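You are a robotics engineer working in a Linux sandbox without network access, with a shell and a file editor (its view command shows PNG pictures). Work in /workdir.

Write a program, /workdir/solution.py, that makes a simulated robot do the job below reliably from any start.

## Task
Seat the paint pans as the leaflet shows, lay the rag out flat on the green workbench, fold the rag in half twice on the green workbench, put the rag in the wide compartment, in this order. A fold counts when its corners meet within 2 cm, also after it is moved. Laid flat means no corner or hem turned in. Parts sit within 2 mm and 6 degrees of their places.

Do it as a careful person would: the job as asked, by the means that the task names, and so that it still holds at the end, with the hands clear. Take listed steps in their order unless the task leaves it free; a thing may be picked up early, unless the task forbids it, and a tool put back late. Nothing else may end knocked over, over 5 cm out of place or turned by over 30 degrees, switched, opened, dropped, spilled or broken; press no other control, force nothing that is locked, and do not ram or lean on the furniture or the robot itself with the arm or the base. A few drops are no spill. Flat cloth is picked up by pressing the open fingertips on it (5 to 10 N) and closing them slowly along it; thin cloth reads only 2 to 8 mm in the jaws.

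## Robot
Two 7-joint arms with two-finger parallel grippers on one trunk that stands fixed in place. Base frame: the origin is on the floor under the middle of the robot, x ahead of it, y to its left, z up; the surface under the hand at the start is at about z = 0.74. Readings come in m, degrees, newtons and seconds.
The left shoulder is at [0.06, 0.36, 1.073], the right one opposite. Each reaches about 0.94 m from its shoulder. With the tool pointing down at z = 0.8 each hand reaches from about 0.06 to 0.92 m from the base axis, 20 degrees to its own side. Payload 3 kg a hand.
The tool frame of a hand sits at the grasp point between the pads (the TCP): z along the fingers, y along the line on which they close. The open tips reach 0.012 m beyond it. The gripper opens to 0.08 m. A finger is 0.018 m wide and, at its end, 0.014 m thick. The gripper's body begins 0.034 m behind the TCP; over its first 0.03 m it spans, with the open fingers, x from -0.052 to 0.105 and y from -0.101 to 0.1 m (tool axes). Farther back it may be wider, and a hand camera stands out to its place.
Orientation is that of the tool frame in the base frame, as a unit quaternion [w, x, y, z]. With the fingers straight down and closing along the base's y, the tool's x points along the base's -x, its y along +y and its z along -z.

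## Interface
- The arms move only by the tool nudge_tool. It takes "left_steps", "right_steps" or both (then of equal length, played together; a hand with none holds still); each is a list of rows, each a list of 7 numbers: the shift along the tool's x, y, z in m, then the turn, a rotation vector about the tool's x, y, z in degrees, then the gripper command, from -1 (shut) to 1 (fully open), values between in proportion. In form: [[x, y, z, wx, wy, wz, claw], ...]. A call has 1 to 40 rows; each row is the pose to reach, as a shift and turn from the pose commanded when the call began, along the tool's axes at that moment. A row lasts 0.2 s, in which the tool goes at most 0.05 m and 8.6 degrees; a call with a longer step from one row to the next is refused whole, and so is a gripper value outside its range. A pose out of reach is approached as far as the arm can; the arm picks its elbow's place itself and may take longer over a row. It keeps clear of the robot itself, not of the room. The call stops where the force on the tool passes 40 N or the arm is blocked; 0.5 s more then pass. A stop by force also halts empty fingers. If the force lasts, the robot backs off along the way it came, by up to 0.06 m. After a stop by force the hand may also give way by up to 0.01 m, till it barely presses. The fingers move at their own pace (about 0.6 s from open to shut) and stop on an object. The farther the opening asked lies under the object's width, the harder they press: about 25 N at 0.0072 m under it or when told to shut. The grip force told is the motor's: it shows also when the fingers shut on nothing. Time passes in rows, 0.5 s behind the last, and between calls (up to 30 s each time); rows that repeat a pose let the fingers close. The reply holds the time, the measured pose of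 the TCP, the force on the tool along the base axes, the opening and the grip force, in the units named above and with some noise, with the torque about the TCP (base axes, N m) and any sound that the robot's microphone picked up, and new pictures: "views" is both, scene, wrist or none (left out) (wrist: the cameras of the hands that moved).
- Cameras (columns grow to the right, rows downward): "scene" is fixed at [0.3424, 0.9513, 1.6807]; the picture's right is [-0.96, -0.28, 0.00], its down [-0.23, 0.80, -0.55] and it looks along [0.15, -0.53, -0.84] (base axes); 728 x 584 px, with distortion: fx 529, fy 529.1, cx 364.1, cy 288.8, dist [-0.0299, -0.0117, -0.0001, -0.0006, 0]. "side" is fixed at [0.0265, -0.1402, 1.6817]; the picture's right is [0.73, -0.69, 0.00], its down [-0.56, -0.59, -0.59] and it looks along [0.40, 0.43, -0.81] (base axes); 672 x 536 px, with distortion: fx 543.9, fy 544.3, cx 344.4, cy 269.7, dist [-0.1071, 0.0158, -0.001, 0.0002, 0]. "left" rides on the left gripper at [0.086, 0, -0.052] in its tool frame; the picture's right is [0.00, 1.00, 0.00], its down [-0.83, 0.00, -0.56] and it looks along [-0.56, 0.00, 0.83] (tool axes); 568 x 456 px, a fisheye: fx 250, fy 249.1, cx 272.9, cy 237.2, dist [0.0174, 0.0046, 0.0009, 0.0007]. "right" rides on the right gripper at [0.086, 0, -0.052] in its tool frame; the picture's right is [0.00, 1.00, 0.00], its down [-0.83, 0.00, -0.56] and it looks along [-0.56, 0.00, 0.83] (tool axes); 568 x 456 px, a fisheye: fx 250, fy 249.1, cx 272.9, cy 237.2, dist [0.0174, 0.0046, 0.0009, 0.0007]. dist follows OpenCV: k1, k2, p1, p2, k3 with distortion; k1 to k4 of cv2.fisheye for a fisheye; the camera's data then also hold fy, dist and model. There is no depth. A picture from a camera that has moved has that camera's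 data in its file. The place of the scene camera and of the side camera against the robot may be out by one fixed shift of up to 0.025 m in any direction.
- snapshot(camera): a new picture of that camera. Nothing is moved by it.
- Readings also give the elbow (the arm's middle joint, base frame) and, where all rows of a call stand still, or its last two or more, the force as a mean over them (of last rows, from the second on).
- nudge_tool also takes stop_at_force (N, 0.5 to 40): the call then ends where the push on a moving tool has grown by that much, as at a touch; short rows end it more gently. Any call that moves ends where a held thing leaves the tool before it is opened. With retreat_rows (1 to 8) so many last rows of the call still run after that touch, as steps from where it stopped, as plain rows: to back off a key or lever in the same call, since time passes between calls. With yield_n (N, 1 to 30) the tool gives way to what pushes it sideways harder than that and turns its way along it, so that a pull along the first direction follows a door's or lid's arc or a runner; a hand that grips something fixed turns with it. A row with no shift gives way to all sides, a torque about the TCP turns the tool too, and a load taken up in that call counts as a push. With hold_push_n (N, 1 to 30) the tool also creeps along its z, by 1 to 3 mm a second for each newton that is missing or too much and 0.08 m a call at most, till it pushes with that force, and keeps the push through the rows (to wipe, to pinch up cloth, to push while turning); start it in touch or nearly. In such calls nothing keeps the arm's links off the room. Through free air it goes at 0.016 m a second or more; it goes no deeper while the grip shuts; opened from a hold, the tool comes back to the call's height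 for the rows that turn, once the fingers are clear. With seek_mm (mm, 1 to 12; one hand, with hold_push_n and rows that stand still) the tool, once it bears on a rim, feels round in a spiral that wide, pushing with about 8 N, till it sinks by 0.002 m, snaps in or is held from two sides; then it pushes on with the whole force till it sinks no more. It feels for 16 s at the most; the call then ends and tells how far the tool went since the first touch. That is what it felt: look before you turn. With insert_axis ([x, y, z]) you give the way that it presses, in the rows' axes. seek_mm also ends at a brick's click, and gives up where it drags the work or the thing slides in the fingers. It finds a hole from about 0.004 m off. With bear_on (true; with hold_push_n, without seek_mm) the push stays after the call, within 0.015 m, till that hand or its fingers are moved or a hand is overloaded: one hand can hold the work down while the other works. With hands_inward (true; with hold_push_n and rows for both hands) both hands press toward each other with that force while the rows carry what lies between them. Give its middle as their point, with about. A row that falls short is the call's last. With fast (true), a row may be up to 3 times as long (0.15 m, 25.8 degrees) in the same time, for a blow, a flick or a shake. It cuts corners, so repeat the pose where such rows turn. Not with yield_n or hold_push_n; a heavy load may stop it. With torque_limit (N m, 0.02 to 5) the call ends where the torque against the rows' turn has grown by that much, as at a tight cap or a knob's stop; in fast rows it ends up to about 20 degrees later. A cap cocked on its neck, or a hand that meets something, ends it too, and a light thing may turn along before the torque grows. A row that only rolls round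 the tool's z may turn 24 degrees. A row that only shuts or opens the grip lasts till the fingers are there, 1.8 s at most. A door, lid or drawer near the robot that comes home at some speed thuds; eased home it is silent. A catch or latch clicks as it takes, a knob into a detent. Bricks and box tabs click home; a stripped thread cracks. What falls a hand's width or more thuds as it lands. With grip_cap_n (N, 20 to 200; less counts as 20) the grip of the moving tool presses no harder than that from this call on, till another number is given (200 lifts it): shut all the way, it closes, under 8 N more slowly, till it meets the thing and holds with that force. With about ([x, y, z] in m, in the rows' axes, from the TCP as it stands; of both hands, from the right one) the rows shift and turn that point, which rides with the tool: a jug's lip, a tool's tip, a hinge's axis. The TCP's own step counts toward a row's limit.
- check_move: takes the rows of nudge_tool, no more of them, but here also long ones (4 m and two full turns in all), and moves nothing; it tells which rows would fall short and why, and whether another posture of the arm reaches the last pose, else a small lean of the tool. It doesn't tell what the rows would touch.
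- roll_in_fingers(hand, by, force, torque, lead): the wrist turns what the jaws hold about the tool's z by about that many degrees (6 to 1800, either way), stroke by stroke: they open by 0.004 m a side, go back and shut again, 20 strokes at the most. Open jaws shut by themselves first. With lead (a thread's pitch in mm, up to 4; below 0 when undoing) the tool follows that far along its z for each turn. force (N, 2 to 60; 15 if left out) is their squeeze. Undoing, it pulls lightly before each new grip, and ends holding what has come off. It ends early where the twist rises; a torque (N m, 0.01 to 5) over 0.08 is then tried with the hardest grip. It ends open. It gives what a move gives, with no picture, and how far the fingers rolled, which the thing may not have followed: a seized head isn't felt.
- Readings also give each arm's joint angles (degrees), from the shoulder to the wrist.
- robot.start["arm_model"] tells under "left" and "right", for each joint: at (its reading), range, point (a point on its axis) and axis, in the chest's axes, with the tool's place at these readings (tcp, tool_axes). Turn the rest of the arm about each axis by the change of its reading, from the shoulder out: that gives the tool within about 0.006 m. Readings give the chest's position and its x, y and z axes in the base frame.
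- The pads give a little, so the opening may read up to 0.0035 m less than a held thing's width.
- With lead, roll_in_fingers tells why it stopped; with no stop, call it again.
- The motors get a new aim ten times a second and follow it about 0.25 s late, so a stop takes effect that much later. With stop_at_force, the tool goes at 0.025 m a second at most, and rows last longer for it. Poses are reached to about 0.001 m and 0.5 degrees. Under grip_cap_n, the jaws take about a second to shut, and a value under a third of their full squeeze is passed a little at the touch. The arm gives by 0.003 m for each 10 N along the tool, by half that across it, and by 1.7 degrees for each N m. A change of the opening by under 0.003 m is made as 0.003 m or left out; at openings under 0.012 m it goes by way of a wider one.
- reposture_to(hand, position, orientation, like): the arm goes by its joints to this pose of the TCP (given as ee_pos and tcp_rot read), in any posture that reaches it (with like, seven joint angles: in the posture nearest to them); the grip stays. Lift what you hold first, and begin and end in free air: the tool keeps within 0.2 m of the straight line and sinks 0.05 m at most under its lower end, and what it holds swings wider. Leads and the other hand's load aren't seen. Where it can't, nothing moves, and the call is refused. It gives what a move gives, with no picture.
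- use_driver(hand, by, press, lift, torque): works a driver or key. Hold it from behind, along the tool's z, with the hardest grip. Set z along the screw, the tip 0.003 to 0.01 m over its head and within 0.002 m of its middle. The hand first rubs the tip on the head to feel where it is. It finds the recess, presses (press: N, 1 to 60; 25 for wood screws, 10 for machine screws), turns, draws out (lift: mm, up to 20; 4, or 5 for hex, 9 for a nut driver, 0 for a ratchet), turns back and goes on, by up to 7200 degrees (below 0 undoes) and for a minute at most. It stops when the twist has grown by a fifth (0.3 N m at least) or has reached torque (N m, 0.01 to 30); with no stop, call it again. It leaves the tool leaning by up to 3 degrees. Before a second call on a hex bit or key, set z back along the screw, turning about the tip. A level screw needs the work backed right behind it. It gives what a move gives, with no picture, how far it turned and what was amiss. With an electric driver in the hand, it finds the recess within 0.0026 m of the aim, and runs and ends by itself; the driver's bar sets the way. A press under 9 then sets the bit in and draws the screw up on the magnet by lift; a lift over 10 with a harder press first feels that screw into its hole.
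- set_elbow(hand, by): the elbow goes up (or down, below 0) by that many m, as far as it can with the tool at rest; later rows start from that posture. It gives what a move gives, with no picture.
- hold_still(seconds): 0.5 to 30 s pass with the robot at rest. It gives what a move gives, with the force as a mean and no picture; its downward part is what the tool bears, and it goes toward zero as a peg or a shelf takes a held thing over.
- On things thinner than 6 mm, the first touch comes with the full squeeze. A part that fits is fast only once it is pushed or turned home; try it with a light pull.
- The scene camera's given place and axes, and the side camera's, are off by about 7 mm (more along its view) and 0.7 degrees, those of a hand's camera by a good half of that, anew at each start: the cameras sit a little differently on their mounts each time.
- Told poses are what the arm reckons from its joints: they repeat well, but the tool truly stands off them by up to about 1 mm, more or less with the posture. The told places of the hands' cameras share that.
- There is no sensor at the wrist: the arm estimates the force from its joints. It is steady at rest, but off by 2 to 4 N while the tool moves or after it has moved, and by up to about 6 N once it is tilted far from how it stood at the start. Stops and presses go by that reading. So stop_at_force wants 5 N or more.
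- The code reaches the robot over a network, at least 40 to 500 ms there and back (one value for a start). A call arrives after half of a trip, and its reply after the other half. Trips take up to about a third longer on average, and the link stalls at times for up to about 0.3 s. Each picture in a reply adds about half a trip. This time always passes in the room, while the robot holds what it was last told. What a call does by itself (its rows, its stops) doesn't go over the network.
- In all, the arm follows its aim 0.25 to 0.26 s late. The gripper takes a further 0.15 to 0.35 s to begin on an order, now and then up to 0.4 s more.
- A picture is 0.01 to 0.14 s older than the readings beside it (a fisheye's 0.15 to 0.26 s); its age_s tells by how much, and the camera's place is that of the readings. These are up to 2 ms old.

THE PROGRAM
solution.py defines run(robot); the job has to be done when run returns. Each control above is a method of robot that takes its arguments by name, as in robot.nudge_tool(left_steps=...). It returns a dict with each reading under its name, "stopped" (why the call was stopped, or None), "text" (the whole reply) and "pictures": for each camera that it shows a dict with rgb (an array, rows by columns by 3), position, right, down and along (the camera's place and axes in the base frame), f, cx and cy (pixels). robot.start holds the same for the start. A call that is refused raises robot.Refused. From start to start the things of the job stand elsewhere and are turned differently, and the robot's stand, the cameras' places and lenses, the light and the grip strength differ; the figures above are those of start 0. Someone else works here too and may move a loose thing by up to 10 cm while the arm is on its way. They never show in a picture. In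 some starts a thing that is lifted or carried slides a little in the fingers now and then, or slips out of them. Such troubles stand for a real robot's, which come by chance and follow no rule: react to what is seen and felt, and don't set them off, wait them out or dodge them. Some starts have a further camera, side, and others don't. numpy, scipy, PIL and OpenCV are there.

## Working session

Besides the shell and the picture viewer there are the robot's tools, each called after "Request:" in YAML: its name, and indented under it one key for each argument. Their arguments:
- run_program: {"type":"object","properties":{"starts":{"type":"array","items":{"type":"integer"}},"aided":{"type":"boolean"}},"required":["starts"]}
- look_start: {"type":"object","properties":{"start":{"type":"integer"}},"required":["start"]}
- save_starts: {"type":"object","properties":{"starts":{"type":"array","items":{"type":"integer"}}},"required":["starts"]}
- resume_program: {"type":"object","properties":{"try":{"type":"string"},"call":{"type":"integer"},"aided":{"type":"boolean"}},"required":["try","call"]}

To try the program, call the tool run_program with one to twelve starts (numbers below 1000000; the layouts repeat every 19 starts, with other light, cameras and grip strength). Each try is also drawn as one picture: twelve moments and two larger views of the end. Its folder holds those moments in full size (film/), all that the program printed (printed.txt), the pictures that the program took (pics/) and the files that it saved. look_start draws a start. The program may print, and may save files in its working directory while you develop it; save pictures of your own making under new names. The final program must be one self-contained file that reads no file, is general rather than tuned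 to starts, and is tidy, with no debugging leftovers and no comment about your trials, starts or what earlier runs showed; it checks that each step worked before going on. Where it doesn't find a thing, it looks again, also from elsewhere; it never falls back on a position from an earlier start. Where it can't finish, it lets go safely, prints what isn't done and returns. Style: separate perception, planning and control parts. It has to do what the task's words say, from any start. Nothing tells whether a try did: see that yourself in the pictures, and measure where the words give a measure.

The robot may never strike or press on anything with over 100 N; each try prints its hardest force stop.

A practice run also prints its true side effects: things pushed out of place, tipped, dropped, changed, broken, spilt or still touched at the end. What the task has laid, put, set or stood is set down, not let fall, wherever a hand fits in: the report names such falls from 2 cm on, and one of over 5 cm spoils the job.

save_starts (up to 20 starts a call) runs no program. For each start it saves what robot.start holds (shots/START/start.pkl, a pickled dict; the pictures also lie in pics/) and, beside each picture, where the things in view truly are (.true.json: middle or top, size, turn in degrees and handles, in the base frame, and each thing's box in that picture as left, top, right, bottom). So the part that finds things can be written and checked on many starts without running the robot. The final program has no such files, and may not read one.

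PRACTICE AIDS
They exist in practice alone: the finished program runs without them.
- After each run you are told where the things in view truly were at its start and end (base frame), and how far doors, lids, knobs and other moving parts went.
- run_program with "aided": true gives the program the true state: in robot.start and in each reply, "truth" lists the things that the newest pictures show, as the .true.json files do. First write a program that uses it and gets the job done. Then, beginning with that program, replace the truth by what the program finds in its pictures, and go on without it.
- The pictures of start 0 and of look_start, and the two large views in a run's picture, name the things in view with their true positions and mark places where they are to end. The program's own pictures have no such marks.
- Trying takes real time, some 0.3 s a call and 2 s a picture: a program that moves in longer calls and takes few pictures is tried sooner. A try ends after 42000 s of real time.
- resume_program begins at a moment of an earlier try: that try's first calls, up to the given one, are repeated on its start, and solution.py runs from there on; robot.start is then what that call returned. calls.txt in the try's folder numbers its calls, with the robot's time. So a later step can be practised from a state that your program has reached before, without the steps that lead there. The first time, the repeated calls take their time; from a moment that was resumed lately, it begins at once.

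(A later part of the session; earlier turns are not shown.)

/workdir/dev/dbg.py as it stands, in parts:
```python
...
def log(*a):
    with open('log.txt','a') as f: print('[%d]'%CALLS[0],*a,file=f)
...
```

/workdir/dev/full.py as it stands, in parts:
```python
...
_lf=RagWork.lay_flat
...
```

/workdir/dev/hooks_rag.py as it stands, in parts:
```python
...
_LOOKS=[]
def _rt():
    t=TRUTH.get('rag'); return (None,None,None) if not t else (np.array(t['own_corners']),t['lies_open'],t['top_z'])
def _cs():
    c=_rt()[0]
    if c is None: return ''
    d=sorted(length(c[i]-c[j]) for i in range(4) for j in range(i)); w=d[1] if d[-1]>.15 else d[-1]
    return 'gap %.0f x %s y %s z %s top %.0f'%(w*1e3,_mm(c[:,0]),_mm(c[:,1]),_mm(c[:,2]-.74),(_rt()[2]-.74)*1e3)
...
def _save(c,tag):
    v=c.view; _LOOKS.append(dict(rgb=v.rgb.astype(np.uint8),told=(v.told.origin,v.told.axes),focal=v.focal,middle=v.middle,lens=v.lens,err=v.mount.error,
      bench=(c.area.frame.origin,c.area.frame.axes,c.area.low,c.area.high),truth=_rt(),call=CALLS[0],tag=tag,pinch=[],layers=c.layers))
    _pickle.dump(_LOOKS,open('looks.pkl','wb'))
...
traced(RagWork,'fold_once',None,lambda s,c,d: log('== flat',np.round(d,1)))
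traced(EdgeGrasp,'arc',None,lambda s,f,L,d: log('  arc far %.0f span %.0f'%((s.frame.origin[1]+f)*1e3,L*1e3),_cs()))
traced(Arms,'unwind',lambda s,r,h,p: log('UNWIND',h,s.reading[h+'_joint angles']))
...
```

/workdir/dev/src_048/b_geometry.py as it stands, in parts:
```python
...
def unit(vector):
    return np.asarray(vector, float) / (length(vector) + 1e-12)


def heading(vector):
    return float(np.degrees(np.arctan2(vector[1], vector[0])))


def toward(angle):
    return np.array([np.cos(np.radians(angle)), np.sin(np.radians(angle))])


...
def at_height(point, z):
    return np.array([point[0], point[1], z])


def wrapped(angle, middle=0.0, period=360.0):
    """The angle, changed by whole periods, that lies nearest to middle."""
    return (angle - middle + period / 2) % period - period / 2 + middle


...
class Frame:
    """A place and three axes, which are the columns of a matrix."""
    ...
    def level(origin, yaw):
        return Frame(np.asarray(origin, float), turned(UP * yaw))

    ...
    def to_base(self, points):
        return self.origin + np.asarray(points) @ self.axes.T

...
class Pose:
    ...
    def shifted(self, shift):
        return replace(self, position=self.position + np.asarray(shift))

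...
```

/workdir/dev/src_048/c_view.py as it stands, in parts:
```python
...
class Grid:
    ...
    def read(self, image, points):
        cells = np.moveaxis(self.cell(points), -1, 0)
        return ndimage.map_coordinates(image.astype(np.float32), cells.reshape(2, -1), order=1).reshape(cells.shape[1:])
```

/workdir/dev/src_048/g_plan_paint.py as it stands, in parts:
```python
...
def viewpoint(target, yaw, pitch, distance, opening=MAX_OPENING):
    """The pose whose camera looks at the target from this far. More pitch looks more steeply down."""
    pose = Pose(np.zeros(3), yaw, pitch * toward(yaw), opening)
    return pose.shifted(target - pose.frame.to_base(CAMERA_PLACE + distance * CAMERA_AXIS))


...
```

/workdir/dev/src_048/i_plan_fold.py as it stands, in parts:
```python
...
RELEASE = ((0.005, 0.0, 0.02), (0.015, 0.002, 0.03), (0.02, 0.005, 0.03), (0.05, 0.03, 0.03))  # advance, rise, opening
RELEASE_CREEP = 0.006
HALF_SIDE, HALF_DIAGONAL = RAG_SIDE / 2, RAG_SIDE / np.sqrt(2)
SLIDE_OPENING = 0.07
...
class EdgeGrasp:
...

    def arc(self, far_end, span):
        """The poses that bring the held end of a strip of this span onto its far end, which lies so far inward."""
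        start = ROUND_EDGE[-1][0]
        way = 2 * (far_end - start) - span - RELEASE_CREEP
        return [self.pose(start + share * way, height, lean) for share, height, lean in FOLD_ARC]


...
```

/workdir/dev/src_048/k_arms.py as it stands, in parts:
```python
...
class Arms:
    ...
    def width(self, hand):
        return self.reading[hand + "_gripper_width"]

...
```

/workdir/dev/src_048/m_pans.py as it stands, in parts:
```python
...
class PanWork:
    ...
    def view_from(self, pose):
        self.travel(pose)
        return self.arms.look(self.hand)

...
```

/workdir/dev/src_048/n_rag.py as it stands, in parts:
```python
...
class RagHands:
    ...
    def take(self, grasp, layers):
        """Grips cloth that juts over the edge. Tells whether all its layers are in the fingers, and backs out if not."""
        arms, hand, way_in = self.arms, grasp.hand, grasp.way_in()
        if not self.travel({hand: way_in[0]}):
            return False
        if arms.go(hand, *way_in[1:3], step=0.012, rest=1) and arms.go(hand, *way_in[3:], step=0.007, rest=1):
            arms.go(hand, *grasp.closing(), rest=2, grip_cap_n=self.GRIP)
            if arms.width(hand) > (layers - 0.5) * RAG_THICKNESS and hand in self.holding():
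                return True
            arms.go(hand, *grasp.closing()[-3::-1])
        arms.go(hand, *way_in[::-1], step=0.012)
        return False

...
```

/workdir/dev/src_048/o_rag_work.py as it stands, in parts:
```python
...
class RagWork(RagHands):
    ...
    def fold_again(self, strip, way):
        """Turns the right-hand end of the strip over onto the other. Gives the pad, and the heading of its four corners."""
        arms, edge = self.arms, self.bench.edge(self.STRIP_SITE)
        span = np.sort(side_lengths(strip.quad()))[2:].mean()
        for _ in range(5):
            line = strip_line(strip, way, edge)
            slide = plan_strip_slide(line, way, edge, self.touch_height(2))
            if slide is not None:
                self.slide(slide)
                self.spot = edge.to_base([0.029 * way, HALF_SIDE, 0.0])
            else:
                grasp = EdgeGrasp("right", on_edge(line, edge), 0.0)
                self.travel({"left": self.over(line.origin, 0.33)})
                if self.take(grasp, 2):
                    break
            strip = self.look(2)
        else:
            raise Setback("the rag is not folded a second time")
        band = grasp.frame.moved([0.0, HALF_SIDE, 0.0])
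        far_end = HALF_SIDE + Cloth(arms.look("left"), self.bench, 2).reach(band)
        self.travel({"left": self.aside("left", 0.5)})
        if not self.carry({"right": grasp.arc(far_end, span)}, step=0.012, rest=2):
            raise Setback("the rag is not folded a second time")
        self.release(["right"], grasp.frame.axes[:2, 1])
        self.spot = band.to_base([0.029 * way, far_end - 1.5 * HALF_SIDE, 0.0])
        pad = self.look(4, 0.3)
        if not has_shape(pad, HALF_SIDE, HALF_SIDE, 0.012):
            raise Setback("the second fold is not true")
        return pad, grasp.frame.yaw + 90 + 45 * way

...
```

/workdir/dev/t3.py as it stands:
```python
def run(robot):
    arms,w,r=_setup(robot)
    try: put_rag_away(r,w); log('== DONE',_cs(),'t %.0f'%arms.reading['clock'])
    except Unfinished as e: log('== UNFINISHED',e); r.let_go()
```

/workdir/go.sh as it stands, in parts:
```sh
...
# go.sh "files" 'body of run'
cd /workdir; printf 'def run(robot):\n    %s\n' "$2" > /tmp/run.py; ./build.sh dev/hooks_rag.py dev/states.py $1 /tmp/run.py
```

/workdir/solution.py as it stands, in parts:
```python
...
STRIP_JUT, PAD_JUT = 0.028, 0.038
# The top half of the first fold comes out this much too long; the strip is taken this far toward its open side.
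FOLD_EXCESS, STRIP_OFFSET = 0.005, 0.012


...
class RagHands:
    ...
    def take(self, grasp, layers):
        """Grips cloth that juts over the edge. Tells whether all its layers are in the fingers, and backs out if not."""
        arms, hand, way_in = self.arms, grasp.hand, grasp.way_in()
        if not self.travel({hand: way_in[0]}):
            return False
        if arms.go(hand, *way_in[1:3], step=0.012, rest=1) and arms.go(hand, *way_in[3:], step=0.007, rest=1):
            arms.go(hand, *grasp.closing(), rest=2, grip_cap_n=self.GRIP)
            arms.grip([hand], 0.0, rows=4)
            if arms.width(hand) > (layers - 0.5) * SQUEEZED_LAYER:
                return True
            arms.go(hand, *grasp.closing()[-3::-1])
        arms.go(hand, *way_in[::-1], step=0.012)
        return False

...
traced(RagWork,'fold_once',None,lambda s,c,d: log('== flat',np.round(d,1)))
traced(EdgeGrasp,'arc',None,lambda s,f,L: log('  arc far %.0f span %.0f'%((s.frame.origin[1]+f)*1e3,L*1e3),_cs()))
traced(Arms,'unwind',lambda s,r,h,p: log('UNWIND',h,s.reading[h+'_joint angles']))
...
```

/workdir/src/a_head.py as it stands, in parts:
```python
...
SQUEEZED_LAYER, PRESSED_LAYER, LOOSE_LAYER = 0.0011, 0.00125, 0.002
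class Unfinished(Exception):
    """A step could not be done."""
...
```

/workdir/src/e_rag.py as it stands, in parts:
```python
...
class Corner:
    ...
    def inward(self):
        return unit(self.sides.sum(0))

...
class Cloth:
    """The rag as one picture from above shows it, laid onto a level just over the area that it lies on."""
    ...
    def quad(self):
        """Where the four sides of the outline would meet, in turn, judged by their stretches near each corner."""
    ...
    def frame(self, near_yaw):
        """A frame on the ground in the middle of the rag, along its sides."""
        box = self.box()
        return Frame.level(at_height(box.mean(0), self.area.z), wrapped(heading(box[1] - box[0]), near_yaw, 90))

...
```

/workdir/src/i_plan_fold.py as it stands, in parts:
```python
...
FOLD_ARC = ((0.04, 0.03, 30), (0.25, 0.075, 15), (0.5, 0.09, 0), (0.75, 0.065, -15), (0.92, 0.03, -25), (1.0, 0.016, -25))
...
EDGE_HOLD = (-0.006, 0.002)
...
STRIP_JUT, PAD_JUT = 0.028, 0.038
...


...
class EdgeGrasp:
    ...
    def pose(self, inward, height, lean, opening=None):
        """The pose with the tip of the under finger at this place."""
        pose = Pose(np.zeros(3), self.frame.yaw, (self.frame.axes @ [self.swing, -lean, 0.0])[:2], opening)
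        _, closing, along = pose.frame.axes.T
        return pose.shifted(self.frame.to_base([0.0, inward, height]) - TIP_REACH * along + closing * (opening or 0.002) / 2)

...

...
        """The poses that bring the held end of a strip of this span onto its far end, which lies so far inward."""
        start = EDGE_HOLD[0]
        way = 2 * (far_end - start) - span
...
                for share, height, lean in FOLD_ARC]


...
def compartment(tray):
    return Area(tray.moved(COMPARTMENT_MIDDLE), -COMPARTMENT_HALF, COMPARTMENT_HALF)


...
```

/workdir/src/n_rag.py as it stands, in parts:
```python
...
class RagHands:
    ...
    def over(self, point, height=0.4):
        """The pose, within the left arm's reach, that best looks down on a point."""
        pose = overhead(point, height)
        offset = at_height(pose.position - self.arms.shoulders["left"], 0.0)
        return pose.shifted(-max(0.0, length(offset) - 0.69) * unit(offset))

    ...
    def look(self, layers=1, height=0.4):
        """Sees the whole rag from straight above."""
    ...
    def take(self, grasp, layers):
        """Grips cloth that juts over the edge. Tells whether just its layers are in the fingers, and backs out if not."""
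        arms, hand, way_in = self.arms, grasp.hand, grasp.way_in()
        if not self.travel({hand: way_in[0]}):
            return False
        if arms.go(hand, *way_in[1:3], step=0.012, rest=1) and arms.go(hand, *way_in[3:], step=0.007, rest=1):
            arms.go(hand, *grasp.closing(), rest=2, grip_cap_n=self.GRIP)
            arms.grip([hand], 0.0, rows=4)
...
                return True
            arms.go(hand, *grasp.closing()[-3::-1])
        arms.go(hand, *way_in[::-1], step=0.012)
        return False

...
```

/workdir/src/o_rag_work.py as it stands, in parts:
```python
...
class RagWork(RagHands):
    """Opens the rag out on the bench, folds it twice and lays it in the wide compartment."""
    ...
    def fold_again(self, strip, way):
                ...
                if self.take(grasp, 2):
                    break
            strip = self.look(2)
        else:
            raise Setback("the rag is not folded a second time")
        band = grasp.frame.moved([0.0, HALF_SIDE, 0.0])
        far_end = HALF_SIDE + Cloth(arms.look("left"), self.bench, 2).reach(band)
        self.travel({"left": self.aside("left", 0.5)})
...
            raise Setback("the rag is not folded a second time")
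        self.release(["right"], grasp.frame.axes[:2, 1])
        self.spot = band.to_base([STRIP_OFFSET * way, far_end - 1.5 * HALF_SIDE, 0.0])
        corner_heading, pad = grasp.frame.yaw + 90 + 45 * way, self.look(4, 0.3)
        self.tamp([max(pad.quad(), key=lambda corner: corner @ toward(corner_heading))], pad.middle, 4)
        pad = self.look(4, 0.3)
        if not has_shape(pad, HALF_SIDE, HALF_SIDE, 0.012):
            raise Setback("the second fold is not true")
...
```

```bash
cd /workdir && python - <<'EOF'
import re
p='src/i_plan_fold.py'; s=open(p).read()
s=s.replace("RELEASE_CREEP = 0.006\n","")
s=s.replace('''    def arc(self, far_end, span):
        """The poses that bring the held end of a strip of this span onto its far end, which lies so far inward."""
        start = EDGE_HOLD[0]
        way = 2 * (far_end - start) - span - RELEASE_CREEP
        return [self.pose(start + share * way, height, lean) for share, height, lean in FOLD_ARC]
''','''    def arc(self, far_end, span, drift):
        """The poses that bring the held end of a strip of this span onto its far end, which lies so far inward."""
        start = EDGE_HOLD[0]
        way = 2 * (far_end - start) - span
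        return [self.pose(start + share * way, height, lean).shifted(share * drift * self.frame.axes[:, 0])
                for share, height, lean in FOLD_ARC]
''')
s=s.replace('''# The top half of the first fold comes out this much too long; the strip is taken this far toward its open side.
FOLD_EXCESS, STRIP_OFFSET = 0.005, 0.012
''','''# The top half of the first fold comes out this much too long.
FOLD_EXCESS = 0.006
# Toward its open side: where the strip is taken, and how far the taken end is led as it turns over.
STRIP_OFFSET, STRIP_DRIFT = 0.012, 0.004
''')
open(p,'w').write(s)
p='src/o_rag_work.py'; s=open(p).read()
s=s.replace("grasp.arc(far_end, span)","grasp.arc(far_end, span, -STRIP_DRIFT * way)")
open(p,'w').write(s)
p='src/n_rag.py'; s=open(p).read()
s=s.replace("if arms.width(hand) > (layers - 0.5) * SQUEEZED_LAYER:","if (layers - 0.5) * SQUEEZED_LAYER < arms.width(hand) < 2 * layers * SQUEEZED_LAYER:")
s=s.replace("Tells whether all its layers are in the fingers, and backs out if not.","Tells whether just its layers are in the fingers, and backs out if not.")
open(p,'w').write(s)
p='dev/hooks_rag.py'; s=open(p).read()
s=s.replace("lambda s,f,L: log('  arc","lambda s,f,L,d: log('  arc")
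open(p,'w').write(s)
EOF
grep -n "RELEASE_CREEP\|STRIP_DRIFT" src/*.py; cat dev/ragdraw.py | head -30; grep -n "def sight_tray" -A22 src/m_pans.py
```

```text
src/i_plan_fold.py:22:STRIP_OFFSET, STRIP_DRIFT = 0.012, 0.004
src/o_rag_work.py:145:        if not self.carry({"right": grasp.arc(far_end, span, -STRIP_DRIFT * way)}, step=0.012, rest=2):
def draw(view,cloth,truth=None,label='',half=.26,extra=None):
    c=cloth.middle if cloth.outline is not None else view.camera.origin[:2]
    g=Grid(c,half,cloth.grid.z,.001); im=bgr(view.colours(g.points()))
    P=lambda p: tuple(int(round(v)) for v in g.cell(np.asarray(p))[::-1])
    if cloth.outline is not None:
        for p in cloth.outline[::3]: cv2.circle(im,P(p),0,(255,255,0),-1)
        for k in cloth.corners():
            for s in k.sides: cv2.line(im,P(k.point),P(k.point+.03*s),(0,0,255),1)
            cv2.putText(im,'%.2f'%k.trust,P(k.point-.02*k.inward+[0,-.015]),0,.55,(0,255,255),2)
    if truth is not None:
        for i,t in enumerate(truth):
            q=view.on_plane(view.project(np.array(t)),Frame.level([0,0,g.z],0))
            cv2.circle(im,P(q),4,(255,0,255),-1); cv2.putText(im,'%d:%d'%(i,round((t[2]-.74)*1e3)),P(q+[.018,0,0]),0,.45,(255,0,255),1)
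    for p,col in extra or []: cv2.circle(im,P(p),7,col,2)
    cv2.putText(im,label,(4,18),0,.6,(255,255,255),2)
    return im[::-1,::-1].copy() if False else im
import pickle
def looks(run):
    out=[]
    for L in pickle.load(open(rundir(run)+'/looks.pkl','rb')):
        v=View.__new__(View); v.rgb=L['rgb'].astype(np.float32); v.told=Frame(*L['told']); v.focal=L['focal']; v.middle=L['middle']; v.lens=L['lens']; v.mount=Mount(); v.mount.error=L['err']
        b=L['bench']; L['view']=v; L['area']=Area(Frame(b[0],b[1]),b[2],b[3]); out.append(L)
    return out
97:    def sight_tray(self):
98-        """Looks where the tray stands now."""
99-        self.track_tray(self.view_from(viewpoint(self.tray.origin, self.well_yaw + 90, 18, 0.22)))
100-        return self.tray
101-
102-    def survey(self, wanted=None):
103-        """Looks over the board for the loose pans, and farther afield while some are missing."""
104-        wanted = set(range(len(WELLS))) - self.seated if wanted is None else {wanted}
105-        rounds = ([(-0.17, y, 0, 20, 0.2) for y in (-0.02, 0.12, 0.26)],
106-                  [(0.02, y, 0, 15, 0.22) for y in (0.21, 0.0)] + [(-0.17, y, -60, 20, 0.24) for y in (0.05, 0.22)],
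107-                  [(x, y, 0, 20, 0.24) for y in (0.42, -0.2) for x in (-0.17, 0.02)])
108-        sightings = []
109-        for spots in rounds:
110-            for x, y, turn, pitch, distance in spots:
111-                target = self.tray.to_base([x, y, 0.0])
112-                view = self.view_from(viewpoint(target, self.well_yaw + 90 + turn, pitch, distance))
113-                sightings += spot_pans(view, self.tray, target, 0.17)
114-            self.pans = self.named(sightings)
115-            if wanted <= set(self.pans):
116-                return
117-
118-    def named(self, sightings):
119-        """The frames of the loose pans among the sightings, by the index of their well."""
```

```bash
cd /workdir && cat > dev/close.py <<'EOF'
def _shot(s,pose,tag,frame):
    class C: pass
    c=C(); c.view=s.view_from(pose); c.area=s.bench; c.layers=0; _save(c,tag)
    _LOOKS[-1]['corner']=(frame.origin,frame.axes); _pickle.dump(_LOOKS,open('looks.pkl','wb'))
def _cframe(cloth,head,z):
    q=cloth.quad(); k=int(np.argmax(q@toward(head)))
    return Frame.level(at_height(q[k],z),heading(unit(q[k-1]-q[k])+unit(q[(k+1)%4]-q[k]))-45)
def _pair(s,f,tag):
    yaw=wrapped(f.yaw+45,-90)
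    for pitch,dist in ((-15,.125),(26,.15)): _shot(s,viewpoint(f.to_base([.006,.006,.004]),yaw,pitch,dist),tag,f)
_fo=RagWork.fold_once
def _fo2(s,cloth,drawn):
    for h in (135,45,-45,-135):
        f=_cframe(cloth,h,s.bench.z+.002); _shot(s,s.over(f.origin,.17),'flatc',f)
    strip,way=_fo(s,cloth,drawn)
    for h in (90+45*way,-90-45*way):
        f=_cframe(strip,h,s.bench.z+.002); _shot(s,s.over(f.to_base([.006,.006,0]),.16),'stripc',f)
    return strip,way
RagWork.fold_once=_fo2
_fa=RagWork.fold_again
def _fa2(s,strip,way):
    pad,h=_fa(s,strip,way); _pair(s,_cframe(pad,h,s.bench.z+.002),'padc'); log('== pad',_cs()); return pad,h
RagWork.fold_again=_fa2
_stow=RagWork.stow
def _stow2(s,tray):
    try: _stow(s,tray)
    except Setback:
        if _rt()[0] is None or _rt()[0][:,1].min()<tray.origin[1]+.09: raise
    floor=compartment(tray); pad=Cloth(s.arms.look('left'),floor,4,paleness)
    _pair(s,_cframe(pad,135,floor.z+.002),'close')
RagWork.stow=_stow2
RagWork.MOST_STEPS=26
_N=[0]; _lf=RagWork.lay_flat
def _lf2(s):
    _N[0]+=1
    if _N[0]>3: raise Unfinished('dev cap')
    return _lf(s)
RagWork.lay_flat=_lf2
EOF
./build.sh dev/hooks_rag.py dev/close.py dev/t3.py; grep -n "^class PanWork" -A25 src/m_pans.py | head -40
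```

```text
7:class PanWork:
8-    """Finds the tray and the pans, and seats each pan in the well behind the swatch of its colour."""
9-
10-    LOOKOUTS = ((0.52, 0.48), (0.60, 0.55), (0.45, 0.35), (0.45, 0.70), (0.35, 0.55))
11-    FINGERTIP_GAP = 0.0022
12-
13-    def __init__(self, arms, hand):
14-        self.arms, self.hand = arms, hand
15-        self.tray = None
16-        self.board = None
17-        self.palette = None
18-        self.pans = {}
19-        self.seated = set()
20-
21-    def run(self):
22-        self.locate_tray()
23-        self.survey()
24-        for _ in range(3):
25-            for well in range(len(WELLS)):
26-                if well not in self.seated:
27-                    self.seat(well)
28-            self.inspect_tray()
29-            if len(self.seated) == len(WELLS):
30-                return
31-        raise Unfinished(f"{len(WELLS) - len(self.seated)} of the pans are not seated")
32-
```

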